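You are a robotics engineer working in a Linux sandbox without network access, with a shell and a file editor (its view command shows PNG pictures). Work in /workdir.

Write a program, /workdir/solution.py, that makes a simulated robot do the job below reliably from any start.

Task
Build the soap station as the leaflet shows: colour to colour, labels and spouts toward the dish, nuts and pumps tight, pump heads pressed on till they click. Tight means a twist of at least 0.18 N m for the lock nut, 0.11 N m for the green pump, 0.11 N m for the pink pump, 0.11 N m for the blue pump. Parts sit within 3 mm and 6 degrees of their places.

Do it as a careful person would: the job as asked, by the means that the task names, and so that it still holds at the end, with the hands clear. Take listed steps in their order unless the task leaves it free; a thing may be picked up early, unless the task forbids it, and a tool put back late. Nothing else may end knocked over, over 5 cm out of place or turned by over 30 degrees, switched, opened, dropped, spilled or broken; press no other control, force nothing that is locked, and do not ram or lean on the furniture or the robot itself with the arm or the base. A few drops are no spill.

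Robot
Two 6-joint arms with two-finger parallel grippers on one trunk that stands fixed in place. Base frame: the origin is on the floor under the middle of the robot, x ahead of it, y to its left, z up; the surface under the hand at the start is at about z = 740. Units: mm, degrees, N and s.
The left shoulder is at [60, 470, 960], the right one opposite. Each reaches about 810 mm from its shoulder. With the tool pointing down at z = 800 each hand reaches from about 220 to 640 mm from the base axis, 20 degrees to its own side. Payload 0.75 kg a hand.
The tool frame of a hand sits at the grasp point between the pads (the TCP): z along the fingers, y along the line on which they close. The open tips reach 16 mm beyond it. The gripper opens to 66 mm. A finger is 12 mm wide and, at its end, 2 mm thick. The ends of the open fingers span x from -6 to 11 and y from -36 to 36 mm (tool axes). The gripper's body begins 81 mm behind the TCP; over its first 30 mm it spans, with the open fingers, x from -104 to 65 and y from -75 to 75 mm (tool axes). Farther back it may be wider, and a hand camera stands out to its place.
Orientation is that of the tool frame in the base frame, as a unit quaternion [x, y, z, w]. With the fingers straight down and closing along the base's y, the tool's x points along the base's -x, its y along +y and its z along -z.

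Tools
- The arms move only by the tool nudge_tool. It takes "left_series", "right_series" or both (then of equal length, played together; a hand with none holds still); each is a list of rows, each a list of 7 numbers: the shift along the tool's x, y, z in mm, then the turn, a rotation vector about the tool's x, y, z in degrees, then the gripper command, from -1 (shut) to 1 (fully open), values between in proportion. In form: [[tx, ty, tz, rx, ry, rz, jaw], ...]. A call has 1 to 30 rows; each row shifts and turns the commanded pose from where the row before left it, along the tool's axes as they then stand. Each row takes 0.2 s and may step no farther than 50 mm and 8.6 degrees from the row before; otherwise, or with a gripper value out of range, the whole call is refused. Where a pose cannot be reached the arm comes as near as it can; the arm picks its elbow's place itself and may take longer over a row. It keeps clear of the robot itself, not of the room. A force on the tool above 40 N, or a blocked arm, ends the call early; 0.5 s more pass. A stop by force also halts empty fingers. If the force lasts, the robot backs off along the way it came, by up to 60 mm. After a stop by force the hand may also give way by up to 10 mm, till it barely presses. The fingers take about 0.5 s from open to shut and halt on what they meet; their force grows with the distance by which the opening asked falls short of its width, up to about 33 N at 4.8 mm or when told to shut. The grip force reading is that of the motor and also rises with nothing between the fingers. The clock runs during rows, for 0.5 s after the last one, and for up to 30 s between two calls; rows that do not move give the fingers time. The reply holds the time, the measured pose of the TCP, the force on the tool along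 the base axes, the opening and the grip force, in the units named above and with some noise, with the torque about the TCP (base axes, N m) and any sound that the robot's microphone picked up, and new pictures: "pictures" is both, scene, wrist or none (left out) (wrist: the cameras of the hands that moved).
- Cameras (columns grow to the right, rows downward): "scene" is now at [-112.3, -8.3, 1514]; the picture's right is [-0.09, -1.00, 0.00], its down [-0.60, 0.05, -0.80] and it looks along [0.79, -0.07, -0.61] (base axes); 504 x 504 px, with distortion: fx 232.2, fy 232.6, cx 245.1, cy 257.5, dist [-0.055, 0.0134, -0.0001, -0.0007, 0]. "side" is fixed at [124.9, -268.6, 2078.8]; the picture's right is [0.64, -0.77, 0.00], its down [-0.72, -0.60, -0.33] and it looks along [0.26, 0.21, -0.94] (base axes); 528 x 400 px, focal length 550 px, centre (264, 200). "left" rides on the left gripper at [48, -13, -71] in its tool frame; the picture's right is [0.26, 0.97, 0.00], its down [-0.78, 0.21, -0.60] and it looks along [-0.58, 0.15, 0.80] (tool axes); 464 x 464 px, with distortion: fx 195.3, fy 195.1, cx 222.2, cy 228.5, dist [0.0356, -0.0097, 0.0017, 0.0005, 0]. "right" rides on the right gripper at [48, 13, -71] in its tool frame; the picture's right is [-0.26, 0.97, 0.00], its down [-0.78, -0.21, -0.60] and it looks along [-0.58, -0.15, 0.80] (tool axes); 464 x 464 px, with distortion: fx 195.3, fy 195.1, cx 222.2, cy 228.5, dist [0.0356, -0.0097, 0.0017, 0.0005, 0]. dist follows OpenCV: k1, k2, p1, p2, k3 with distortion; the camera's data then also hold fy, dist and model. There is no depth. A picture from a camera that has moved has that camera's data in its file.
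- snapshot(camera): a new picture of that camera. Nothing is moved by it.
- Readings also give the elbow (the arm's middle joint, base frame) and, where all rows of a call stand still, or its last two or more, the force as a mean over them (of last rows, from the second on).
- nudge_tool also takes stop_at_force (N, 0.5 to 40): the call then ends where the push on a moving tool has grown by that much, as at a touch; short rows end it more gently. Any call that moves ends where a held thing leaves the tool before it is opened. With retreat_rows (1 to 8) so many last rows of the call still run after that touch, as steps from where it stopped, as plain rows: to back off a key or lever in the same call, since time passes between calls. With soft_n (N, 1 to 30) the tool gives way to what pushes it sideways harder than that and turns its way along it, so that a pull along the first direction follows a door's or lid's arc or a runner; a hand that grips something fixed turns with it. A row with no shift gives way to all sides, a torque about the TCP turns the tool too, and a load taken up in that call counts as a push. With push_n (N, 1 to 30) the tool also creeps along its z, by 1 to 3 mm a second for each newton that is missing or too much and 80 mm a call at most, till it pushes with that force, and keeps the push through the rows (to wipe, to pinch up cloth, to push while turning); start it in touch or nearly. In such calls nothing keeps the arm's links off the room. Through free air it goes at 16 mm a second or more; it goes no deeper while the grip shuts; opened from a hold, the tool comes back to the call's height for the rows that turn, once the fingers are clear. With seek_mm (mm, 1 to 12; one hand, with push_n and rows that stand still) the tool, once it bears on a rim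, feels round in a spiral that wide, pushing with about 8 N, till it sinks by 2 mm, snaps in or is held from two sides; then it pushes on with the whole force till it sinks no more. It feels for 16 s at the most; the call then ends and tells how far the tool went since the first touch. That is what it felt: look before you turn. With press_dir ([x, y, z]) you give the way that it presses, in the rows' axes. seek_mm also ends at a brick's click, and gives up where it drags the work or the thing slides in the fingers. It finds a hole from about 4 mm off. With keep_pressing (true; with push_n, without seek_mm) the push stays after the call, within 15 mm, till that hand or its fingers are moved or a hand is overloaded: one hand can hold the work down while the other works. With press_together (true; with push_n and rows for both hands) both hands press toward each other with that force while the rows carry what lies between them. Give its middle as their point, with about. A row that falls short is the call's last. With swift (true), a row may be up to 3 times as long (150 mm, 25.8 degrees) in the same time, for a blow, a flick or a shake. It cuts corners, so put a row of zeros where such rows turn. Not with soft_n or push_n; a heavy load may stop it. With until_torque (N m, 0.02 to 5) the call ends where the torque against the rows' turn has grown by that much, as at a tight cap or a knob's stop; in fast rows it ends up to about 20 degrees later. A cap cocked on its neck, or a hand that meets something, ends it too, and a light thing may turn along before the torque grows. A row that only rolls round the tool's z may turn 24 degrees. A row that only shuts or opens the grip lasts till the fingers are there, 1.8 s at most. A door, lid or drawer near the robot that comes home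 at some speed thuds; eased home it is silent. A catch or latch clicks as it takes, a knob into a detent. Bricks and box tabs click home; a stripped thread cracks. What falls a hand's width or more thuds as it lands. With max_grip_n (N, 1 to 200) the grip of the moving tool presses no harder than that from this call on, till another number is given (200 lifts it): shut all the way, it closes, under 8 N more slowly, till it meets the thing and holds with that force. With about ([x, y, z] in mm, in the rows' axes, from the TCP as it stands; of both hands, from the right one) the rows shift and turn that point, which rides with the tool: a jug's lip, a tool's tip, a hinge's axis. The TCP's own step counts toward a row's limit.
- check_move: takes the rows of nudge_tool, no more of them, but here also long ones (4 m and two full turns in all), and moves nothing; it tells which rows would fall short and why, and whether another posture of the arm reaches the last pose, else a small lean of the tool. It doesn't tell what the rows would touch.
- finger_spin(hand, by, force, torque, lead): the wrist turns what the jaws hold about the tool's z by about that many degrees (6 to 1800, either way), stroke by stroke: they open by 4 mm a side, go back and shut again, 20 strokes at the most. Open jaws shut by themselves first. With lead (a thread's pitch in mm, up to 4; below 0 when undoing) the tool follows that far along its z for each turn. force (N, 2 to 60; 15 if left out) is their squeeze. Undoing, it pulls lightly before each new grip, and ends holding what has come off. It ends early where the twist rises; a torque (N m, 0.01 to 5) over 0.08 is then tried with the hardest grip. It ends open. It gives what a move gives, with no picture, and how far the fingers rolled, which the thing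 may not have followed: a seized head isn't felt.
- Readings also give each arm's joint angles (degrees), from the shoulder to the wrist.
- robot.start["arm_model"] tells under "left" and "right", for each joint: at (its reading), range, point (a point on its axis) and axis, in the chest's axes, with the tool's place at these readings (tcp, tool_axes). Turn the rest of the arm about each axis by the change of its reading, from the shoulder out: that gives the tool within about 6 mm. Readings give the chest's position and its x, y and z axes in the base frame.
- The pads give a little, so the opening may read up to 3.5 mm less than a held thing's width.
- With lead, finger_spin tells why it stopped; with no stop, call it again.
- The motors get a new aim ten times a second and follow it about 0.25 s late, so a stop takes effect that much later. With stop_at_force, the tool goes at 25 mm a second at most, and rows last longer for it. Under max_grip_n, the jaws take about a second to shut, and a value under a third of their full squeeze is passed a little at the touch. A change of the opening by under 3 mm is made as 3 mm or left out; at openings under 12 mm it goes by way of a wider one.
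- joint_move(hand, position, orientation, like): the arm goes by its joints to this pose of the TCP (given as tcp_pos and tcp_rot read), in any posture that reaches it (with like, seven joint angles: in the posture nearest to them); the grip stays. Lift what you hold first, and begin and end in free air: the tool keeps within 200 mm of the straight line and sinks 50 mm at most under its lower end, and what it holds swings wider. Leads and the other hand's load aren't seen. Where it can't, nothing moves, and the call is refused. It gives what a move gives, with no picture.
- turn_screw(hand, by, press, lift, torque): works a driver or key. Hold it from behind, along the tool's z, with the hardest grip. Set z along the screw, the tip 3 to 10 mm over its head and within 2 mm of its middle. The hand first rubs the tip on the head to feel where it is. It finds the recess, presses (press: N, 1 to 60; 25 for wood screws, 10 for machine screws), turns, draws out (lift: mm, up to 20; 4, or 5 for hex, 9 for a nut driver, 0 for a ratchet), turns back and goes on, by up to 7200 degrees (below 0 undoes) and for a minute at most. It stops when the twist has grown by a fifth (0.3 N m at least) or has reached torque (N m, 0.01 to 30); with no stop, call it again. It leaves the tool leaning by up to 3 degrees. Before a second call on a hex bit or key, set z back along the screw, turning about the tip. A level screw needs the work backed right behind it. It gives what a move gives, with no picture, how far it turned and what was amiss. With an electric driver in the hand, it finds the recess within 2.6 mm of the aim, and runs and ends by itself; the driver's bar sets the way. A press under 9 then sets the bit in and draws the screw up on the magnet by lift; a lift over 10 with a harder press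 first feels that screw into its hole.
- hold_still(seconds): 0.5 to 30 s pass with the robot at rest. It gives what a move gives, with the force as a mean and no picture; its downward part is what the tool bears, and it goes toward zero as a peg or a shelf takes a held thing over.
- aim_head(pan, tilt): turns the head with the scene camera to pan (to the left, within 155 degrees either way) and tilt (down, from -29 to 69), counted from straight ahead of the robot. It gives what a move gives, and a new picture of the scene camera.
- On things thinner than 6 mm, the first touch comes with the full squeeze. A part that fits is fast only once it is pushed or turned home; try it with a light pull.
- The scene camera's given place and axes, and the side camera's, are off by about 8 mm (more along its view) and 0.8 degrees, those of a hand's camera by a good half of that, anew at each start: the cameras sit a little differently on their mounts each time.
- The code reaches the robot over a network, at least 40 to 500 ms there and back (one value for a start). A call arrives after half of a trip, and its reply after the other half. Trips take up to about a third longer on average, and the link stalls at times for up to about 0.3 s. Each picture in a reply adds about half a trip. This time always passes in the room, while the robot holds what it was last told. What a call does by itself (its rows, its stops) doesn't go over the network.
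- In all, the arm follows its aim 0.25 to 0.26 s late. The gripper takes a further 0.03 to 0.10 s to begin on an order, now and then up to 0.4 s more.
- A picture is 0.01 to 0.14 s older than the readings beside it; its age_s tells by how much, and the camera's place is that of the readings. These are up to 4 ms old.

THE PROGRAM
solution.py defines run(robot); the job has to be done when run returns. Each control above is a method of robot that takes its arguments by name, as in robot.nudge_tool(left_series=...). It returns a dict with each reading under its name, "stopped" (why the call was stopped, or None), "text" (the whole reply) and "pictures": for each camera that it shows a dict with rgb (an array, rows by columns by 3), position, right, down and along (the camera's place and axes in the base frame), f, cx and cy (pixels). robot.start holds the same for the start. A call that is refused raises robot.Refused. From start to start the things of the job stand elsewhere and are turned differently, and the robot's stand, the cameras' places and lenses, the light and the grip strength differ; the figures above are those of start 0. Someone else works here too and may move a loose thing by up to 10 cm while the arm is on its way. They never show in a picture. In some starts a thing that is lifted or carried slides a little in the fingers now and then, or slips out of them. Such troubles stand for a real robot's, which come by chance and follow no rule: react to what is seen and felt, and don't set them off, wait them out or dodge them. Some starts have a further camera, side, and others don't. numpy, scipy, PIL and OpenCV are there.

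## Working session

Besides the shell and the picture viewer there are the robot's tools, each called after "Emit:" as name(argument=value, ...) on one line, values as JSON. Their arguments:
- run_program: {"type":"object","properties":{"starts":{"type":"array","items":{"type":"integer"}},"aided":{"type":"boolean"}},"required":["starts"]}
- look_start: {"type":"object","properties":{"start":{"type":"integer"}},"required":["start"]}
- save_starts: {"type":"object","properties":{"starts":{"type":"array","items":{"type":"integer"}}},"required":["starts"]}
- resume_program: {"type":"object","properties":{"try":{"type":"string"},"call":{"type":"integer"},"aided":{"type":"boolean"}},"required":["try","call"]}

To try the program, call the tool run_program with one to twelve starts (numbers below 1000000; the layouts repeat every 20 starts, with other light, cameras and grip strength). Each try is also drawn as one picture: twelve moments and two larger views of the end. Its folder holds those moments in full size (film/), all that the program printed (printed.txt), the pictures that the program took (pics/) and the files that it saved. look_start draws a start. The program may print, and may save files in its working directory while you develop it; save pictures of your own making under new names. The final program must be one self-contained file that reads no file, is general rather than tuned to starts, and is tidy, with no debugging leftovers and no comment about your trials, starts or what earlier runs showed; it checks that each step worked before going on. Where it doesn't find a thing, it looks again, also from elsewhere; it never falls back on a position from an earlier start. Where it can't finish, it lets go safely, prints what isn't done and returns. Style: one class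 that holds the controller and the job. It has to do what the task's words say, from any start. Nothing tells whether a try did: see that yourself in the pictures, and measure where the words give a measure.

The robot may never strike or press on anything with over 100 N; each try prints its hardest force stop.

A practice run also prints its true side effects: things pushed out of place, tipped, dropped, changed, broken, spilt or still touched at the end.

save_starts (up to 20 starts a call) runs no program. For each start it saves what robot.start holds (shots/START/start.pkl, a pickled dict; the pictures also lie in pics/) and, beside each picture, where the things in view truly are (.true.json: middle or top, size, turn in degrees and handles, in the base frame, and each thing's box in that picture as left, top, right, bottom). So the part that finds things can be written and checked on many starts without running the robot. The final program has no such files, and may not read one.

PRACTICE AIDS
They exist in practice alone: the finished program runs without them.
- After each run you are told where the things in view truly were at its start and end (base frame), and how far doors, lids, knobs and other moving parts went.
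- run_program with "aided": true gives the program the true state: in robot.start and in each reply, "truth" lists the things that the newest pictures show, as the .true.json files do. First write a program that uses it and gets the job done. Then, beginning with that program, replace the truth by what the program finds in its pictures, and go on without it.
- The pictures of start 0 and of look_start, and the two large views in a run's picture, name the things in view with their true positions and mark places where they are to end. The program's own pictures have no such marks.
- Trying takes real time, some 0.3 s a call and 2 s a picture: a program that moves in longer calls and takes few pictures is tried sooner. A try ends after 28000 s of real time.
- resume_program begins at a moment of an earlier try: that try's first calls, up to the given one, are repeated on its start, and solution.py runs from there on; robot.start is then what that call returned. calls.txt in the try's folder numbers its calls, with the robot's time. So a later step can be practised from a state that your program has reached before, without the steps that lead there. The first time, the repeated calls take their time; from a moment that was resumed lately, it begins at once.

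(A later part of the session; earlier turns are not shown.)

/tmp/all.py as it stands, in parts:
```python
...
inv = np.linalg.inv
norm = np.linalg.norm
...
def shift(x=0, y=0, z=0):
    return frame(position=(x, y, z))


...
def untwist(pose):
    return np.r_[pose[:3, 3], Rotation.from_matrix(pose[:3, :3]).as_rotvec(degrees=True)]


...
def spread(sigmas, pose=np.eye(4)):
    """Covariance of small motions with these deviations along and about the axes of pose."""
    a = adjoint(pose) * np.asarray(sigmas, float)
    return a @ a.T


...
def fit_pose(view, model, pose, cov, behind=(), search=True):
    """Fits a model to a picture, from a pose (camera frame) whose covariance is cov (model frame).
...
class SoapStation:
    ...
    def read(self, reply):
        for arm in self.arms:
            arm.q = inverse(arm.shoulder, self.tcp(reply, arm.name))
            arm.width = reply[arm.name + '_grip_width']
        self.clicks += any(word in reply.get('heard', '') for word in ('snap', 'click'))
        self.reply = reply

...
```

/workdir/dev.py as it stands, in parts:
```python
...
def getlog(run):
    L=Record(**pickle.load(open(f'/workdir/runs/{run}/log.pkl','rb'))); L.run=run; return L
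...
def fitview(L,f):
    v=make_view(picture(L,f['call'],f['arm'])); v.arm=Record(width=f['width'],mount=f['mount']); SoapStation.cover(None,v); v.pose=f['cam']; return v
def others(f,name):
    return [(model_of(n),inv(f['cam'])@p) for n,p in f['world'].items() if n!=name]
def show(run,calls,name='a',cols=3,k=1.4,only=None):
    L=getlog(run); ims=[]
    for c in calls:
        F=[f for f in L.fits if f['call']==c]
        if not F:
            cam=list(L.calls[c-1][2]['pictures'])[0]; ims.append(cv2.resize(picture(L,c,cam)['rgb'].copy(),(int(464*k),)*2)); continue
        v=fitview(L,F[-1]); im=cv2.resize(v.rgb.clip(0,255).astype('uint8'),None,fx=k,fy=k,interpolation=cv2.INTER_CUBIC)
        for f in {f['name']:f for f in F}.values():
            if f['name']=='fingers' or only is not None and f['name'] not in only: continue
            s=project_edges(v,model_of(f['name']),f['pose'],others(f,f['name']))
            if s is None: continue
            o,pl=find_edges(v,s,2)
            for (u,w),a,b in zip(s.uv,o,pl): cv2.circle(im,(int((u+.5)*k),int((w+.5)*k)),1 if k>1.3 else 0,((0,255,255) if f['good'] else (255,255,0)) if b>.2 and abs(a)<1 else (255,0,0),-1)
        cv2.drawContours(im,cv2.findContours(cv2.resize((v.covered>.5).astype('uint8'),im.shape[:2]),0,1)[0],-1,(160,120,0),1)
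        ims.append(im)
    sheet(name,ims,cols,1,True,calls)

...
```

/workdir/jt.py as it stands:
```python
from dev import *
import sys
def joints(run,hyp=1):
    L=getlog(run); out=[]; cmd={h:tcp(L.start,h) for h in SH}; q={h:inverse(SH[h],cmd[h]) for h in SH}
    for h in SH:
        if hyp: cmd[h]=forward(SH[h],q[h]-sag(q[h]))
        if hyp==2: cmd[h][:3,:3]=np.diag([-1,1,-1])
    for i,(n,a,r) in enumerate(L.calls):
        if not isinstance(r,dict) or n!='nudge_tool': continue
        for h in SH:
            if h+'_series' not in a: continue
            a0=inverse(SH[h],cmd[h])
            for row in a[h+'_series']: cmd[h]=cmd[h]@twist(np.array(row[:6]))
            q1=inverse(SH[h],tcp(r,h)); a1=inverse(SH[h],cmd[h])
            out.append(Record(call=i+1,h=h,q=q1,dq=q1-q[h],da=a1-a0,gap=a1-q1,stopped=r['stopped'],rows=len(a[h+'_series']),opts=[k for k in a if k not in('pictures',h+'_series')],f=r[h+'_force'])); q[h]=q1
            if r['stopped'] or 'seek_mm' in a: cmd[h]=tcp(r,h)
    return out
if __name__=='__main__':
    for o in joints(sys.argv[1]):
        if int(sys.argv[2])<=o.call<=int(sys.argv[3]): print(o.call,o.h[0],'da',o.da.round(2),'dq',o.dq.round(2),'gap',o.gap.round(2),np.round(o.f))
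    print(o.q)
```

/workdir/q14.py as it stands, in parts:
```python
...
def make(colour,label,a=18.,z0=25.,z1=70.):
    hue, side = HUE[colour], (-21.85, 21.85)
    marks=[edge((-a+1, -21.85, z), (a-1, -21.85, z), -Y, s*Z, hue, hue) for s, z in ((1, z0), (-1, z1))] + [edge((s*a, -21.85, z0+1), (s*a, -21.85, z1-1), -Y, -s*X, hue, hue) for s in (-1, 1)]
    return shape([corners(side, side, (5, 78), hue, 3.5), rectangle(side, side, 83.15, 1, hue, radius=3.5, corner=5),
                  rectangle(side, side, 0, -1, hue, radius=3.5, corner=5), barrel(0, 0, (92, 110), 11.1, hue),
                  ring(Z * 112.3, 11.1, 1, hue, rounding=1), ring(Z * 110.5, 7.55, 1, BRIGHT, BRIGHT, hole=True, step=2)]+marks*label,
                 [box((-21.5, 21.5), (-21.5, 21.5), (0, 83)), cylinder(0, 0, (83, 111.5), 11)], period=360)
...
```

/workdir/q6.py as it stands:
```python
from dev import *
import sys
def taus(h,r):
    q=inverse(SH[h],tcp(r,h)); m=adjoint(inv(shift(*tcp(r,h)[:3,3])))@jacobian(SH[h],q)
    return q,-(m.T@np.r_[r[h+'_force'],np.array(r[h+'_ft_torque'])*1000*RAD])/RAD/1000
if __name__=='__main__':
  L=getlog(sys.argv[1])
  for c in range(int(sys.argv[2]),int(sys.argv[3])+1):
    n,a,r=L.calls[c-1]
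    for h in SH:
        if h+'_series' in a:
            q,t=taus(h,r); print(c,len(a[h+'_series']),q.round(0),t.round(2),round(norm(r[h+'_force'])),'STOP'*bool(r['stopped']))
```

View /workdir/v/a.png

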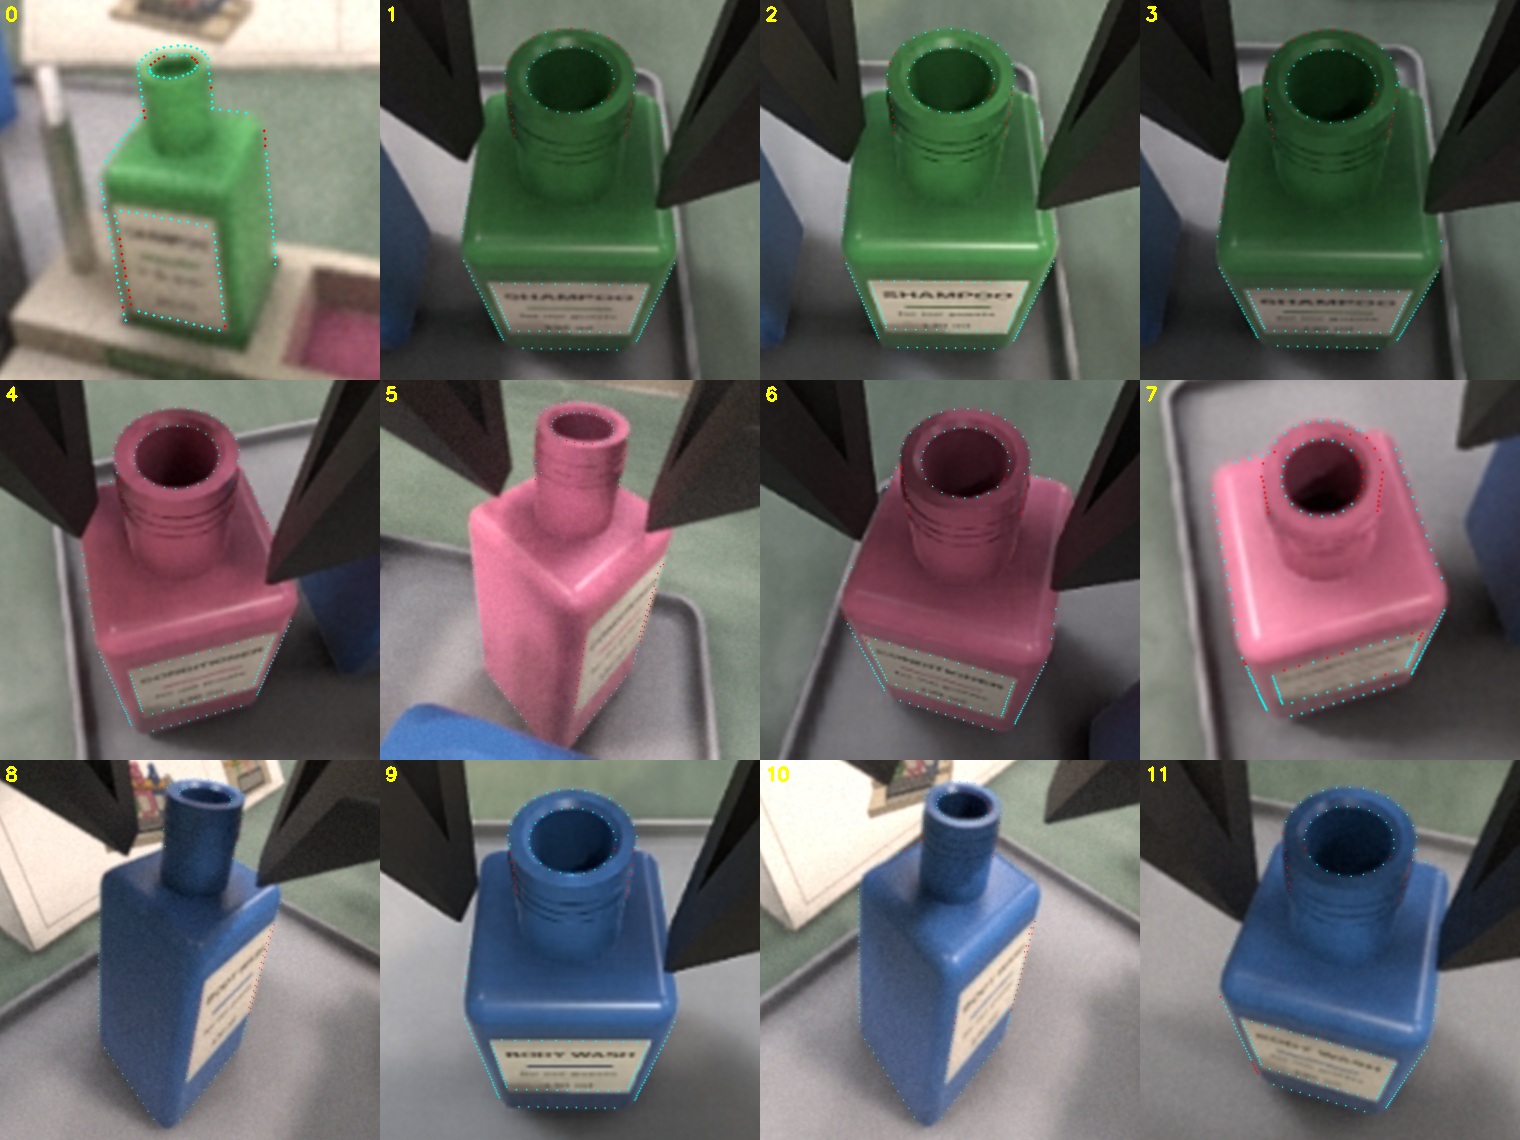

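```bash
cd /workdir && cat > q15.py <<'E'
from q14 import *
res={0:[],1:[]}
for run in sorted(glob.glob('runs/02[67]_*')):
    L=getlog(run[5:])
    calls=[int(l.split()[0]) for l in L.lines if ' gripped ' in l and ' bottle ' in l]
    for c in calls:
        F=[f for f in L.fits if f['call']==c+1 and f['name'].endswith('bottle')]
        if not F: continue
        n=F[0]['name']; end=min([int(l.split()[0]) for l in L.lines if ' hover ' in l and int(l.split()[0])>c]+[c+10])
        G=[f for f in L.fits if c-5<f['call']<c and f['name']==n][-1]
        H=list({f['call']:f for f in L.fits if c<f['call']<=end and f['name']==n}.values())
        for lab in (0,1):
            M=make(n.split()[0],lab,16.9,26,68.8)
            T=F[0]['expected']@inv(G['pose'])@fit_pose(fitview(L,G),M,G['pose'],spread((1.5,1.5,.5,.2,.2,1))).pose
            tool=inv(T)@inv(F[0]['mount']); row=[]
            for f in H:
                v=fitview(L,f); best=None
                for share,pen in ((0,0),(.1,1.5),(1,5)):
                    g=fit_pose(v,M,T,spread((.6,.5,.6,.6,.8,1.2),tool)+share*spread((3,.3,3,1,5,2),tool@shift(z=10)),others(f,n))
                    sc=25*g.share*min(g.count/40,1)-g.off**2/2-pen
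                    if best is None or sc>best[0]: best=(sc,share,g)
                row.append((norm(untwist(inv(T)@best[2].pose)[:2]),best[1],best[2].share))
            res[lab].append((run[-3:],c,np.array(row)))
for lab in res:
    A=np.vstack([r[2] for r in res[lab]]); print(lab,len(A),'foot dev pct',np.percentile(A[:,0],(50,90,97,100)),'crept',(A[:,1]>0).mean(),'share',np.percentile(A[:,2],(3,10,50)))
    print([(r[0],r[1],r[2][:,0].round(1).tolist()) for r in res[lab] if r[2][:,0].max()>2])
E
python q15.py
```

```text
0 170 foot dev pct [0.86 2.18 4.4  7.38] crept 0.1411764705882353 share [0.52 0.63 0.83]
[('153', 193, [0.9, 1.0, 4.2, 0.8, 0.8]), ('153', 257, [4.3, 1.7, 1.2, 0.8, 1.0]), ('153', 336, [0.7, 3.7, 0.8, 4.0, 0.7]), ('163', 217, [1.8, 2.5, 4.4, 1.4, 1.4]), ('164', 185, [0.2, 0.5, 0.5, 2.2, 0.4]), ('168', 463, [1.0, 5.6, 5.8, 5.9, 5.9]), ('176', 157, [0.7, 1.0, 0.9, 1.7, 7.4]), ('176', 198, [1.2, 1.1, 0.9, 2.3, 0.6]), ('179', 131, [3.3, 3.2, 3.1, 3.1, 3.8])]
1 170 foot dev pct [0.69 1.57 3.81 7.38] crept 0.1411764705882353 share [0.6  0.64 0.84]
[('153', 336, [3.8, 3.4, 3.3, 3.6, 3.3]), ('168', 463, [1.0, 5.6, 5.8, 5.9, 5.9]), ('176', 157, [0.7, 1.0, 0.9, 1.7, 7.4])]
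```

```bash
cd /workdir && python tr.py 027_start170 296 332 | grep -v "fit " | cut -c1-190; python tr.py 027_start170 385 410 | grep -v "fit " | cut -c1-170; python q6.py 027_start170 392 399; python jt.py 027_start170 393 397
```

```text
296 roll -70.10 torque 0.17 23.80 4:0.19 78:0.43 81:0.44
299 twist nut 1 0.26
301 ===== screw nut 1
301 truth lock nut [-105.8 34.6 105 -107]
301 truth lock nut [106.1 35.1 113 -1]
308 stroke 0 left left [-0.4 0.1 8.3] [0 -1 -3 0.1 -0.1 -0.1] 23.5 143:0.13
310 nudge_tool {'heard': 'thud'} -144:-0.1
316 stroke 1 left left [-0.5 0 6.6] [-0.1 -0.3 0.7 0.5 0.2 0] 7.1
316 TROUBLE the nut 2 is not in the fingers
327 confirm nut 2 share 0.27 [-0.7 -0.1 6 0.2 -0.1 0] share 0.32 [-7.9 9.8 -0.6 1.6 -4 -0.2]
332 confirm nut 2 share 0.25 [-0.6 0 7 0.1 -0.1 0] share 0.33 [-5.2 10.1 -2 1.7 -3.1 -2.1]
332 locate nut 2 share 0.40 n 84 [542 25.5 755.1 9.1 89.7 -9.1] 0
332 locate nut 2 share 0.29 n 93 [281 187.2 763.9 6.7 89.8 -6.7] 8
332 locate nut 2 share 0.69 n 224 [341.6 47.1 768.9 -126 2.7 126.1] 14
332 locate nut 2 share 0.59 n 172 [325.9 201.4 778.6 -64 72.5 64] 21
332 locate nut 2 share 0.51 n 176 [316.9 167.9 772.9 0 0 0.6] 28
332 ===== screw nut 2
332 truth lock nut [-105.7 33.6 105 -107]
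332 truth lock nut [101.8 -5.9 17 6]
332 relay nut 2 6.4 left -40 [437.1 377.8 744 0 0 -143.8]
385 nudge_tool {'the left tool went since the first touch': [-6.9, -6.6, -1.8]}
386 sought [11.1 10.3 10 -0.5 1.1 -0.9]
387 down [12.2 10.3 10.1 -0.5 0.3 -0.6]
389 left [0 0 7.7 0 0 0]
389 ===== put nut 2
389 truth lock nut [-106 34.5 105 -107]
389 truth lock nut [106.3 34.6 113 52]
396 STOPPED nudge_tool stopped in row 4 (left hand): the force on the tool passed its limit at 40 N (the readings are from after the stop); the commanded 
396 TROUBLE the left arm was stopped: stopped in row 4 (left hand): the force on the tool passed its limit at 40 N (the readings are from after the stop);
404 locate stand share 0.58 n 642 [318.5 138.8 739.9 0 0.2 -92.5] 0
409 confirm nut 2 share 0.62 [-0.1 0 8.5 0 0 0] share 0.63 [0 0.1 8.5 0.5 -0.7 0.6]
409 ===== screw nut 2
409 truth lock nut [-106 34.5 105 -107]
409 truth lock nut [106.3 34.6 113 52]
392 2 [ -54.   49.   53.   -2.   77. -145.] [ 0.2   1.36  1.64  0.09  0.84 -0.1 ] 4 
393 2 [ -54.   50.   53.   -2.   77. -145.] [ 0.02  0.64 -0.14  0.02 -0.47  0.06] 3 
394 5 [ -54.   49.   55.   -3.   73. -145.] [-0.16 12.55  6.62  0.36 -0.65 -0.08] 25 
395 2 [ -54.   49.   55.   -3.   73. -145.] [-0.37  9.63  4.08  0.09 -1.1  -0.11] 20 
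396 4 [ -54.   49.   55.   -3.   73. -145.] [ 0.1   2.69  3.89  0.17  1.91 -0.  ] 11 STOP
397 4 [ -54.   49.   55.   -3.   73. -145.] [-0.46 -2.44 -1.15 -0.09  0.22  0.04] 5 
398 8 [ -54.   46.   49.   -3.   81. -145.] [-0.03 -2.73 -1.27 -0.19  0.31 -0.15] 6 
399 4 [-12.  -8. 105.   3.  85. -11.] [-0.16  0.21  0.33 -0.14  0.08  0.02] 1 
393 l da [ 0.    0.   -0.    0.06 -0.73  0.62] dq [ 0.03  0.09 -0.14  0.16 -0.15 -0.  ] gap [ 1.14 -0.48  0.06  0.36 -1.26  0.13] [-1.  2.  2.]
394 l da [ 0.21  1.89  3.01 -0.73 -4.78  0.42] dq [ 0.3  -0.43  2.24 -0.57 -3.62  0.8 ] gap [ 1.05  1.83  0.84  0.2  -2.43 -0.26] [ 0.  1. 25.]
395 l da [ 0.    0.   -0.   -0.33  1.35 -0.51] dq [ 0.1  -0.13  0.26 -0.35 -0.18 -0.12] gap [ 0.95  1.97  0.58  0.23 -0.9  -0.65] [-2.  5. 19.]
396 l da [-0.57  2.26  0.4   0.54 -1.6  -0.22] dq [-0.02  0.12 -0.29  0.02  0.05 -0.03] gap [ 0.4   4.11  1.27  0.75 -2.56 -0.84] [ 6. -9.  4.]
397 l da [-0.   -1.36 -0.55 -0.   -0.    0.  ] dq [ 0.02 -0.24 -0.17  0.04  0.19  0.15] gap [-0.02 -1.12 -0.37 -0.04 -0.19 -0.15] [ 1. -0. -5.]
[-11.66  -8.08 104.46   3.27  85.53 -10.02]
```

```bash
cd /workdir && python tr.py 027_start179 505 575 | cut -c1-170; ls runs/027_start179 runs/027_start179/film | head -40
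```

```text
505 down [2.2 0.7 6.7 -0.1 -0.1 0.1]
507 left [0.4 0.6 6.8 -0.1 -0.1 0]
507 ===== put blue pump
507 truth blue pump [56.2 35 115 137]
514 stroke 0 left left [0.3 0.7 6.2] [0.2 0.3 -1.2 -0.3 0 -0.2] 28.1 144:0.14 -144:-0.0
521 stroke 1 left left [0.3 0.7 3.6] [-0.5 0.1 1.5 0 -1 -0.2] 28.7 141:0.07 -144:-0.0
529 stroke 2 left left [0.2 0.6 1.6] [0.2 0.8 -0.1 -0.1 0.5 0.2] 28.4 -69:0.09 5:0.32 7:0.40
532 twist blue pump 0.26
534 ===== screw blue pump
534 truth blue pump [56.7 35 109 136]
534 relay green pump 6.4 left 80 [505 342.3 759 -32.9 85.6 32.9]
535 fit green pump BAD share 0.35 n 44 off 2.1 [-0.2 -11.6 1.9 0.6 0 0]
535 TROUBLE the green pump is not where it was
545 locate green pump share 0.63 n 109 [390.2 295.6 759.8 52 78.4 -52.2] 0
545 ===== put green pump
545 truth green pump [255 -20.3 70 114]
545 TROUBLE the green pump cannot be moved to a better place
555 locate green pump share 0.75 n 149 [390.8 296.1 759.5 54.5 77.5 -54.5] 0
555 ===== put green pump
555 truth green pump [255 -20.3 70 114]
555 TROUBLE the green pump cannot be moved to a better place
564 locate green pump share 0.64 n 175 [391.2 295.6 759.1 54.8 76.8 -55.3] 0
564 ===== put green pump
564 truth green pump [255 -20.3 70 114]
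564 TROUBLE the green pump cannot be moved to a better place
573 locate green pump share 0.67 n 122 [392.1 296.5 758.7 55.6 76.8 -55.8] 0
573 ===== put green pump
573 truth green pump [255 -20.3 70 114]
573 TROUBLE the green pump cannot be moved to a better place
runs/027_start179:
calls.txt
film
film.png
log.pkl
pics
printed.txt
solution.py
trace.txt

runs/027_start179/film:
00_0s.png
01_34s.png
02_72s.png
03_143s.png
04_209s.png
05_299s.png
06_488s.png
07_673s.png
08_872s.png
09_1021s.png
10_1205s.png
11_1396s.png
```

```bash
cd /workdir && python tr.py 027_start170 302 316 fv | cut -c1-150; python tr.py 027_start170 388 396 f | cut -c1-150; python q6.py 027_start170 303 311;  python -c "
from dev import *
show('027_start170',[302,306,310,389,390,393],cols=3,k=1.25)"
```

```text
302 fit stand ok share 0.96 n 125 off 1.4 [0.6 0 -0.1 0 -0.1 0.1]
302 fit bar ok share 0.83 n 111 off 0.9 [0.2 0.1 -0.2 0 0 0]
302 fit nut 2 ok share 0.58 n 44 off 0.6 [0 0.2 -0.1 0 0 0]
304 fit stand ok share 0.93 n 101 off 0.9 [0.2 0.1 -0.2 0 -0.1 0]
304 fit bar ok share 0.83 n 108 off 0.7 [0.1 0 -0.1 0 -0.1 0]
304 fit nut 2 ok share 0.63 n 51 off 0.8 [-0.1 0.2 0.1 0 0 0]
306 fit stand ok share 1.00 n 99 off 1 [0.3 -0.1 -0.1 0 -0.1 0]
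306 fit bar ok share 0.78 n 73 off 0.3 [0.1 0 -0.1 0 0 0]
306 fit nut 2 ok share 0.66 n 55 off 1.9 [-0.1 0.1 0.6 0 0 0]
308 stroke 0 left left [-0.4 0.1 8.3] [0 -1 -3 0.1 -0.1 -0.1] 23.5
309 roll 143.90 torque 0.14 23.50
310 nudge_tool {'heard': 'thud'}
311 roll -144.20 torque -0.14 37.40
311 fit stand ok share 0.95 n 95 off 2.9 [0.5 0.5 -0.1 0.1 -0.1 0.4]
313 fit stand ok share 0.96 n 94 off 1.1 [0 0.3 0 0.1 -0.1 0.1]
313 fit bar ok share 0.80 n 78 off 1.2 [-0.1 0.2 -0.1 0 0 0.1]
313 fit nut 2 BAD share 0.14 n 12 off 2.3 [0 0 3.5 0 0 0]
314 fit stand ok share 1.00 n 98 off 0.8 [0.1 0.2 0 0 -0.1 0.1]
314 fit bar ok share 0.80 n 79 off 0.9 [0 0.2 -0.1 0 0 0.1]
314 fit nut 2 BAD share 0.23 n 19 off 2.1 [0 0.1 3.1 0 0 0]
315 fit stand ok share 1.00 n 96 off 0.9 [-0.1 0.2 0 0.1 0 0.1]
315 fit bar ok share 0.81 n 79 off 0.7 [0 0.1 0 0 0 0.1]
315 fit nut 2 BAD share 0.28 n 23 off 2.2 [0 0.1 3.3 0 0 0]
316 stroke 1 left left [-0.5 0 6.6] [-0.1 -0.3 0.7 0.5 0.2 0] 7.1
316 TROUBLE the nut 2 is not in the fingers
389 fit stand BAD share 0.14 n 37 off 1 [0 -0.5 0 0 0 0.1]
389 fit nut 2 BAD share 0.10 n 5 off 0.2 [0.1 0.1 -0.1 0 0 0]
389 left [0 0 7.7 0 0 0]
389 ===== put nut 2
389 truth lock nut [-106 34.5 105 -107]
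389 truth lock nut [106.3 34.6 113 52]
390 fit stand BAD share 0.09 n 12 off 0.2 [-0.1 0 0.1 0 0 0]
390 fit bar BAD share 0.08 n 10 off 0.6 [0.1 -0.2 0 0 0 -0.1]
390 fit nut 2 BAD share 0.38 n 29 off 0.2 [-0.1 0.1 0.4 0 0 0]
392 fit stand BAD share 0.13 n 16 off 0.7 [-0.3 0 0.2 0 0.1 0]
392 fit bar BAD share 0.08 n 10 off 0.4 [0.1 -0.2 0.1 0 0 0]
392 fit nut 2 BAD share 0.35 n 28 off 1.5 [0.9 0 1.7 0.1 0.2 0]
393 fit stand BAD share 0.09 n 9 off 0.6 [-0.2 0 0.2 0 0.1 0]
393 fit bar BAD share 0.09 n 11 off 0.4 [0.1 -0.2 0 0 0 0]
393 fit nut 2 BAD share 0.34 n 27 off 1.2 [0.7 -0.1 1.8 0 0.1 0]
395 fit stand BAD share 0.04 n 3 off 0.1 [0 0 0 0 0 0]
395 fit bar BAD share 0.09 n 11 off 0.5 [-0.1 -0.2 0.2 0.1 0 0]
395 fit nut 2 BAD share 0.37 n 30 off 0.6 [0 0.1 1.4 0 0 0]
396 STOPPED nudge_tool stopped in row 4 (left hand): the force on the tool passed its limit at 40 N (the readings are from after the stop); the comman
396 TROUBLE the left arm was stopped: stopped in row 4 (left hand): the force on the tool passed its limit at 40 N (the readings are from after the st
303 4 [ -54.   50.   51.   -3.   77. -145.] [-0.49  1.59  1.46  0.01  0.48  0.13] 4 
304 2 [ -54.   50.   52.   -3.   77. -145.] [-0.47  1.21  1.31 -0.12  0.5  -0.06] 4 
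305 5 [ -54.   52.   54.   -3.   73. -145.] [ 0.38  1.78  1.46  0.17  0.36 -0.08] 4 
306 2 [ -54.   52.   54.   -3.   73. -145.] [-0.31  1.61  1.36 -0.08  0.36 -0.11] 4 
307 3 [ -53.   52.   53.   -3.   73. -145.] [-0.16 -2.28 -0.68 -0.02  0.44 -0.03] 5 
308 2 [ -53.   52.   53.   -3.   73. -145.] [ 0.5   0.69  2.04  0.16  1.38 -0.01] 8 
309 13 [-54.  52.  53.  -3.  74. 144.] [ 0.66 -2.28 -1.87  0.31 -0.48  0.14] 5 
310 2 [-53.  52.  53.  -3.  73. 144.] [-0.22 -0.33  1.79 -0.03  1.66  0.13] 9 
311 13 [ -53.   52.   53.   -3.   73. -144.] [ 0.03  0.17  3.83 -0.04  3.2  -0.14] 17 Traceback (most recent call last):
  File "<string>", line 3, in <module>
    show('027_start170',[302,306,310,389,390,393],cols=3,k=1.25)
    ~~~~^^^^^^^^^^^^^^^^^^^^^^^^^^^^^^^^^^^^^^^^^^^^^^^^^^^^^^^^
  File "/workdir/dev.py", line 64, in show
    cam=list(L.calls[c-1][2]['pictures'])[0]; ims.append(cv2.resize(picture(L,c,cam)['rgb'].copy(),(int(464*k),)*2)); continue
        ~~~~~~~~~~~~~~~~~~~~~~~~~~~~~~~~~^^^
IndexError: list index out of range
```

View /workdir/v/a.png

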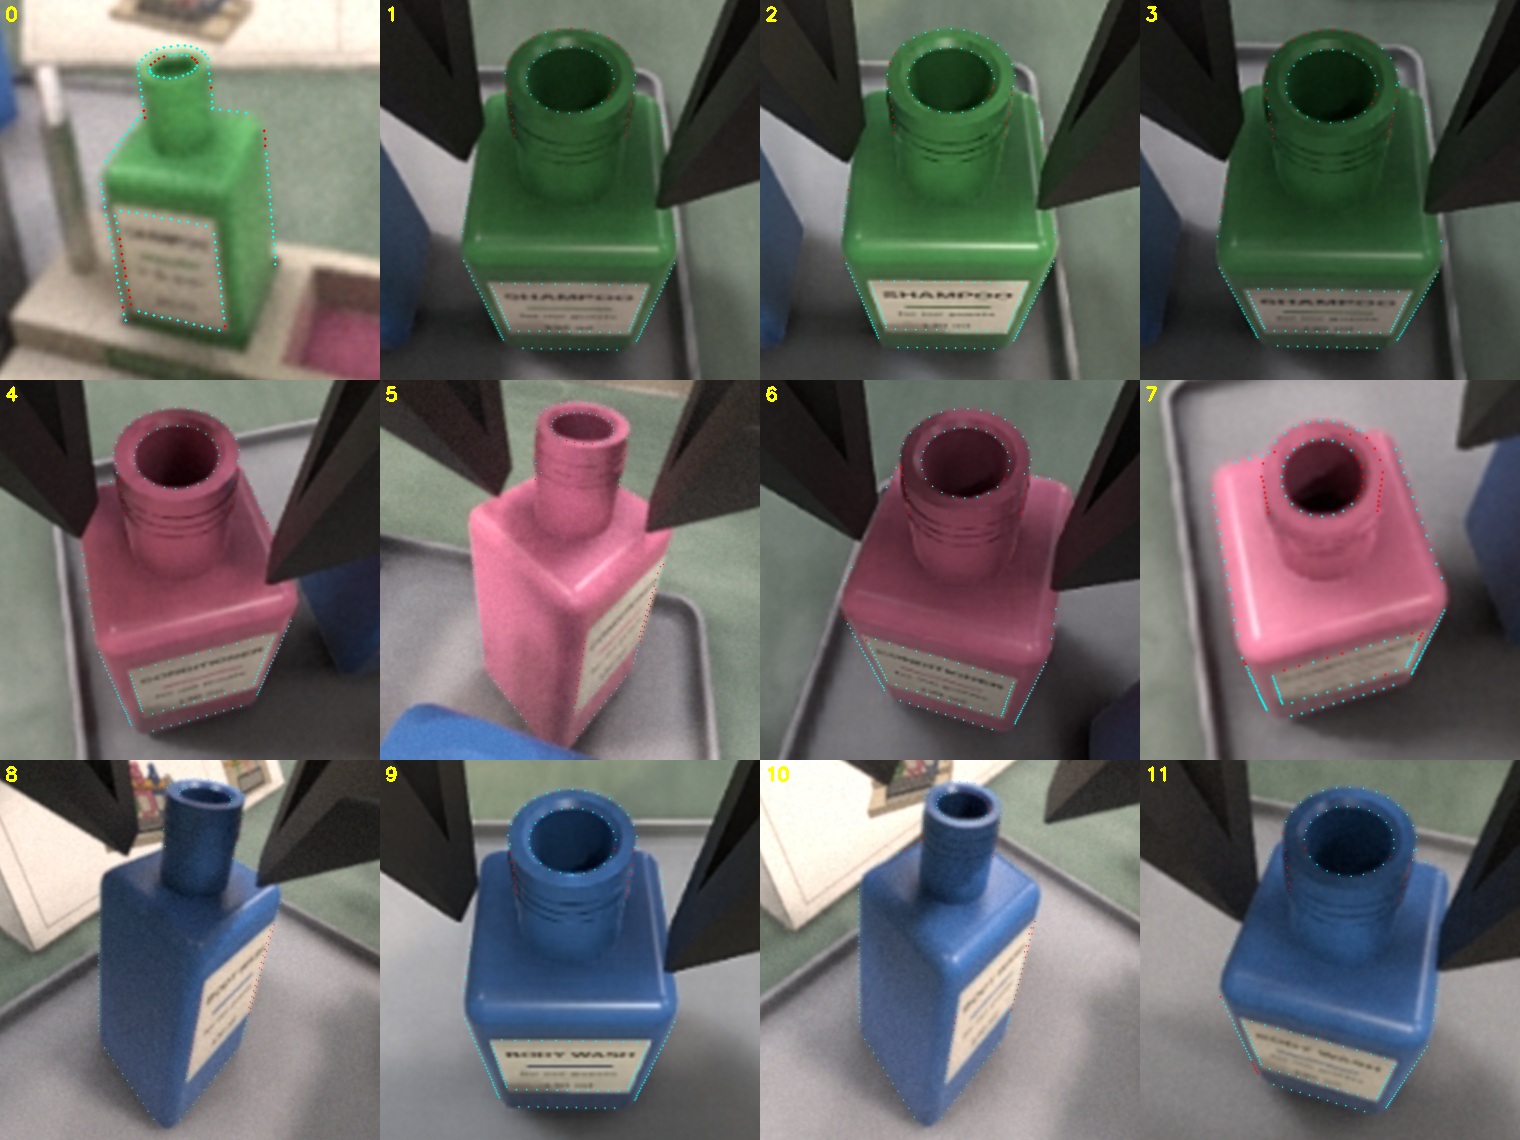

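```bash
cd /workdir && sed -i "s/^    L=getlog(run); ims=\[\]\n    for c in calls:/XX/" dev.py && python - <<'E'
s=open('/workdir/dev.py').read()
s=s.replace("""    L=getlog(run); ims=[]
    for c in calls:
        F=""","""    L=getlog(run); ims=[]
    calls=[next(k for k in range(c,c+50) if isinstance(L.calls[k-1][2],dict) and L.calls[k-1][2]['pictures']) for c in calls]
    for c in calls:
        F=""")
open('/workdir/dev.py','w').write(s)
E
python -c "
from dev import *
show('027_start170',[302,306,310,390],cols=2,k=1.5)"; grep -A3 "^30[789]\|^310" runs/027_start170/calls.txt | head -8 | cut -c1-250
```

```text
307 773.2 s nudge_tool
308 774.5 s nudge_tool
309 779.7 s nudge_tool
310 781.0 s nudge_tool
311 784.2 s nudge_tool
312 785.6 s nudge_tool
313 786.6 s nudge_tool
```

View /workdir/v/a.png

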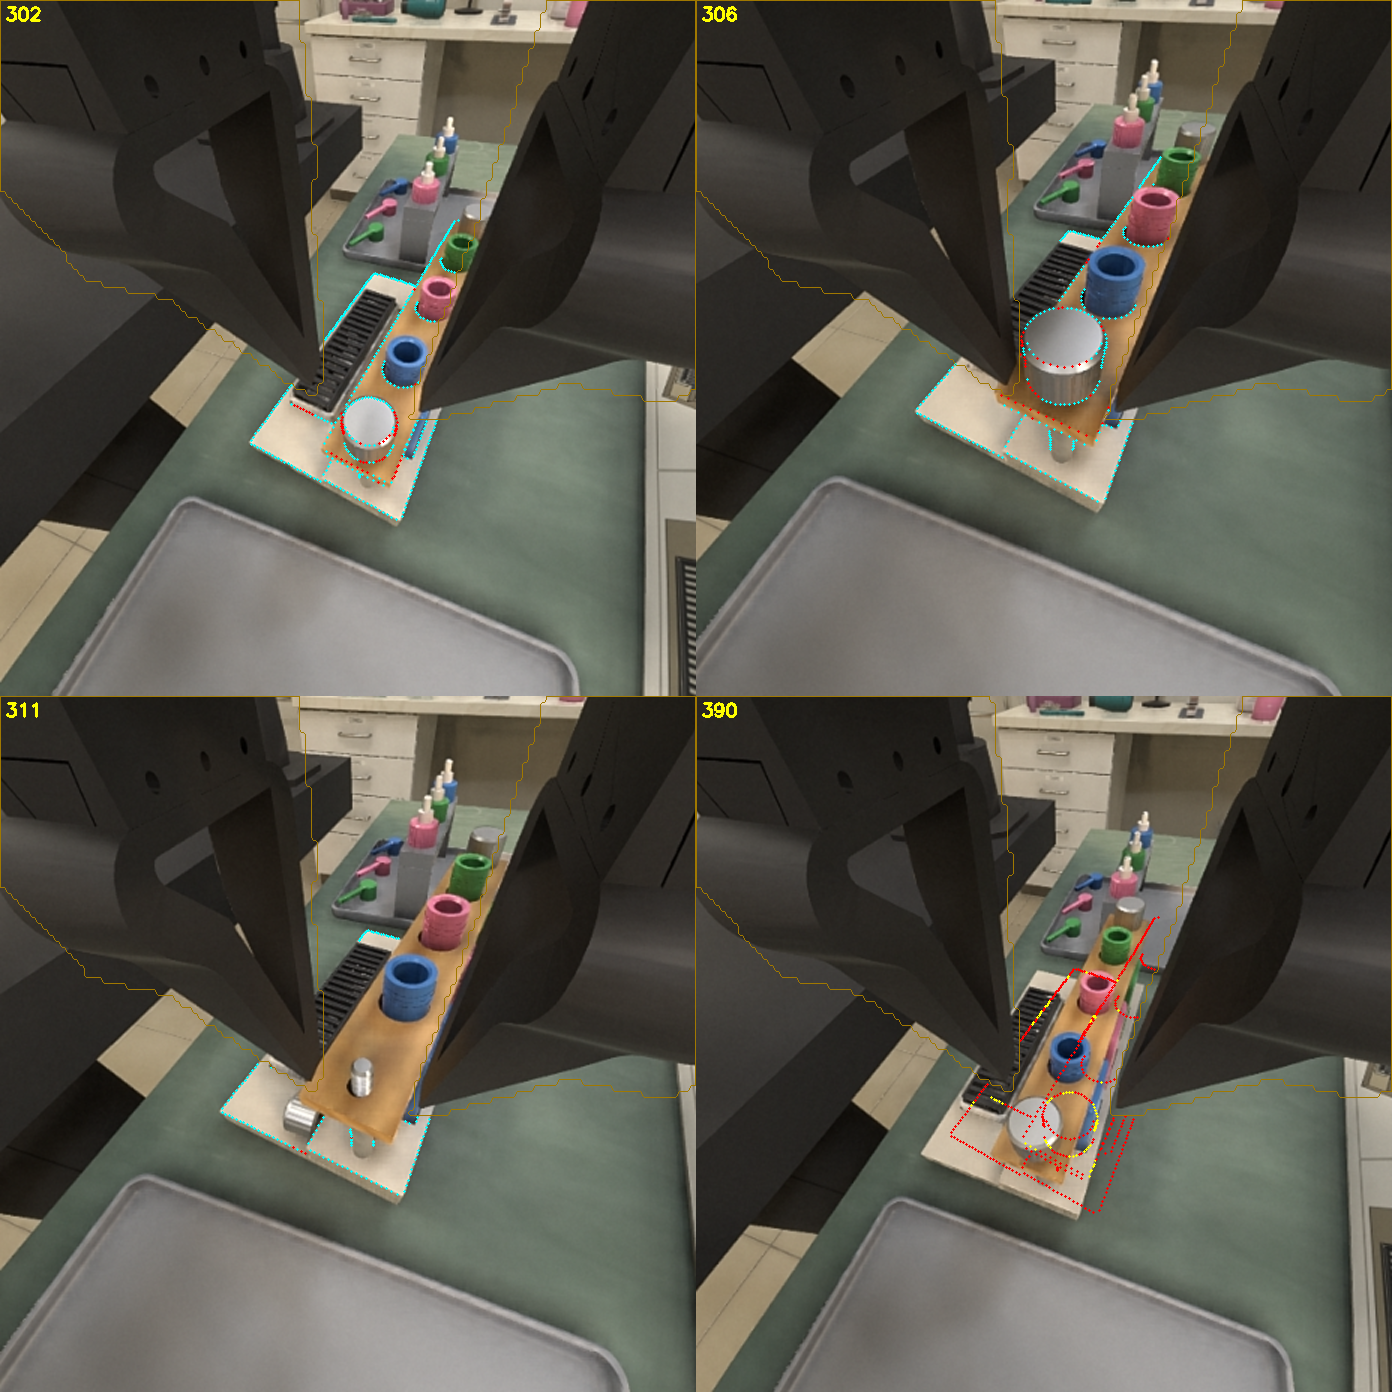

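```bash
cd /workdir && grep "green pump" runs/027_start179/trace.txt | head -5 | cut -c1-200; python - <<'E'
from dev import *
L=getlog('027_start179')
last=None
for i,(n,a,r) in enumerate(L.calls):
    if isinstance(r,dict) and r.get('truth'):
        for t in r['truth']:
            if t['name']=='green pump':
                k=(tuple(np.round(t['centre'])),round(t['yaw']))
                if k!=last: print(i+1,t); last=k
show('027_start179',[535,541,543,545],cols=2,k=1.6)
E
```

```text
 26   93.8 locate green pump share 0.67 n 126 [417.65 307.58 759.91  55.07  77.48 -54.87] 0
159  417.5   truth green pump bottle [-57.2  35.1  12.    0. ]
534 1186.4 relay green pump 6.384255433489508 left 80 [505.   342.28 759.   -32.89  85.57  32.89]
535 1205.1    fit green pump BAD share 0.35 n 44 off 2.1 [ -0.2 -11.6   1.9   0.6  -0.   -0. ]
535 1205.1 TROUBLE the green pump is not where it was
1 {'name': 'green pump', 'centre': [412.0, 323.0, 759.0], 'size': [30.0, 30.0, 108.0], 'yaw': 132.0, 'tilt': 90, 'foot_top_z': [744.0, 774.0]}
131 {'name': 'green pump', 'centre': [393.0, 316.0, 759.0], 'size': [30.0, 30.0, 108.0], 'yaw': -160.0, 'tilt': 90, 'foot_top_z': [741.0, 777.0]}
132 {'name': 'green pump', 'centre': [385.0, 313.0, 759.0], 'size': [30.0, 30.0, 108.0], 'yaw': -160.0, 'tilt': 90, 'foot_top_z': [740.0, 778.0]}
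```

```bash
cd /workdir && python tr.py 027_start179 120 133 f | cut -c1-150; python -c "
from dev import *
show('027_start179',[125,127,130,535,541,543],cols=3,k=1.3)"
```

```text
120 fit stand ok share 0.97 n 368 off 0.8 [0 -0.3 0.2 0 -0.1 0]
120 fit grid ok share 0.72 n 122 off 1.9 [0.4 0.2 0.8 -0.1 -0.1 0.1]
120 left [0.5 -0.5 0.6 0 -0.1 0.1]
120 ===== put grid
120 truth drip grid [0.9 -35.2 16 -179]
122 fit stand ok share 0.97 n 380 off 1.2 [0.3 0.5 0 0.1 0 0]
122 fit grid ok share 0.93 n 155 off 1.4 [0.1 0.1 0.3 -0.2 -0.1 0.2]
123 fit stand ok share 0.97 n 365 off 0.4 [-0.1 0 0.1 0 0 0]
123 fit grid ok share 0.97 n 88 off 0.7 [-0.1 0 0 0.1 -0.1 0]
124 fit stand ok share 0.95 n 430 off 1 [-0.3 -0.1 0.1 -0.1 0.1 0.1]
124 fit grid ok share 0.89 n 84 off 1.2 [-0.3 0 -0.1 0.1 0 0]
124 confirm grid share 0.91 [0.3 -0.5 0.8 0 -0.3 0.5] share 0.91 [0.4 -0.3 1 0.5 -0.5 0.5]
124 ===== put grid
124 truth drip grid [0.9 -35.2 16 -179]
124 plan green bottle 0.5 left -10
125 fit green bottle ok share 0.69 n 66 off 0.8 [0.6 0.3 0.1 0.3 0.2 -0.7]
127 fit green bottle ok share 0.60 n 59 off 1.2 [-0.4 0.1 0.2 0.3 0 0]
130 fit green bottle ok share 0.49 n 44 off 1.4 [0.1 -0.2 -0.2 0.3 0 0]
131 gripped green bottle 20 of 22 [-0.1 -0.7 -0.7 0.1 0.2 0]
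132 fit green bottle ok share 0.75 n 46 off 2.6 [0.5 3.8 -0.1 2 -0.4 -0.4]
133 fit stand ok share 0.97 n 411 off 0.9 [-0.2 -0.2 -0.4 0 0 0]
133 fit green bottle ok share 0.67 n 41 off 0.6 [-0.2 0.1 0 0.1 0 0.2]
```

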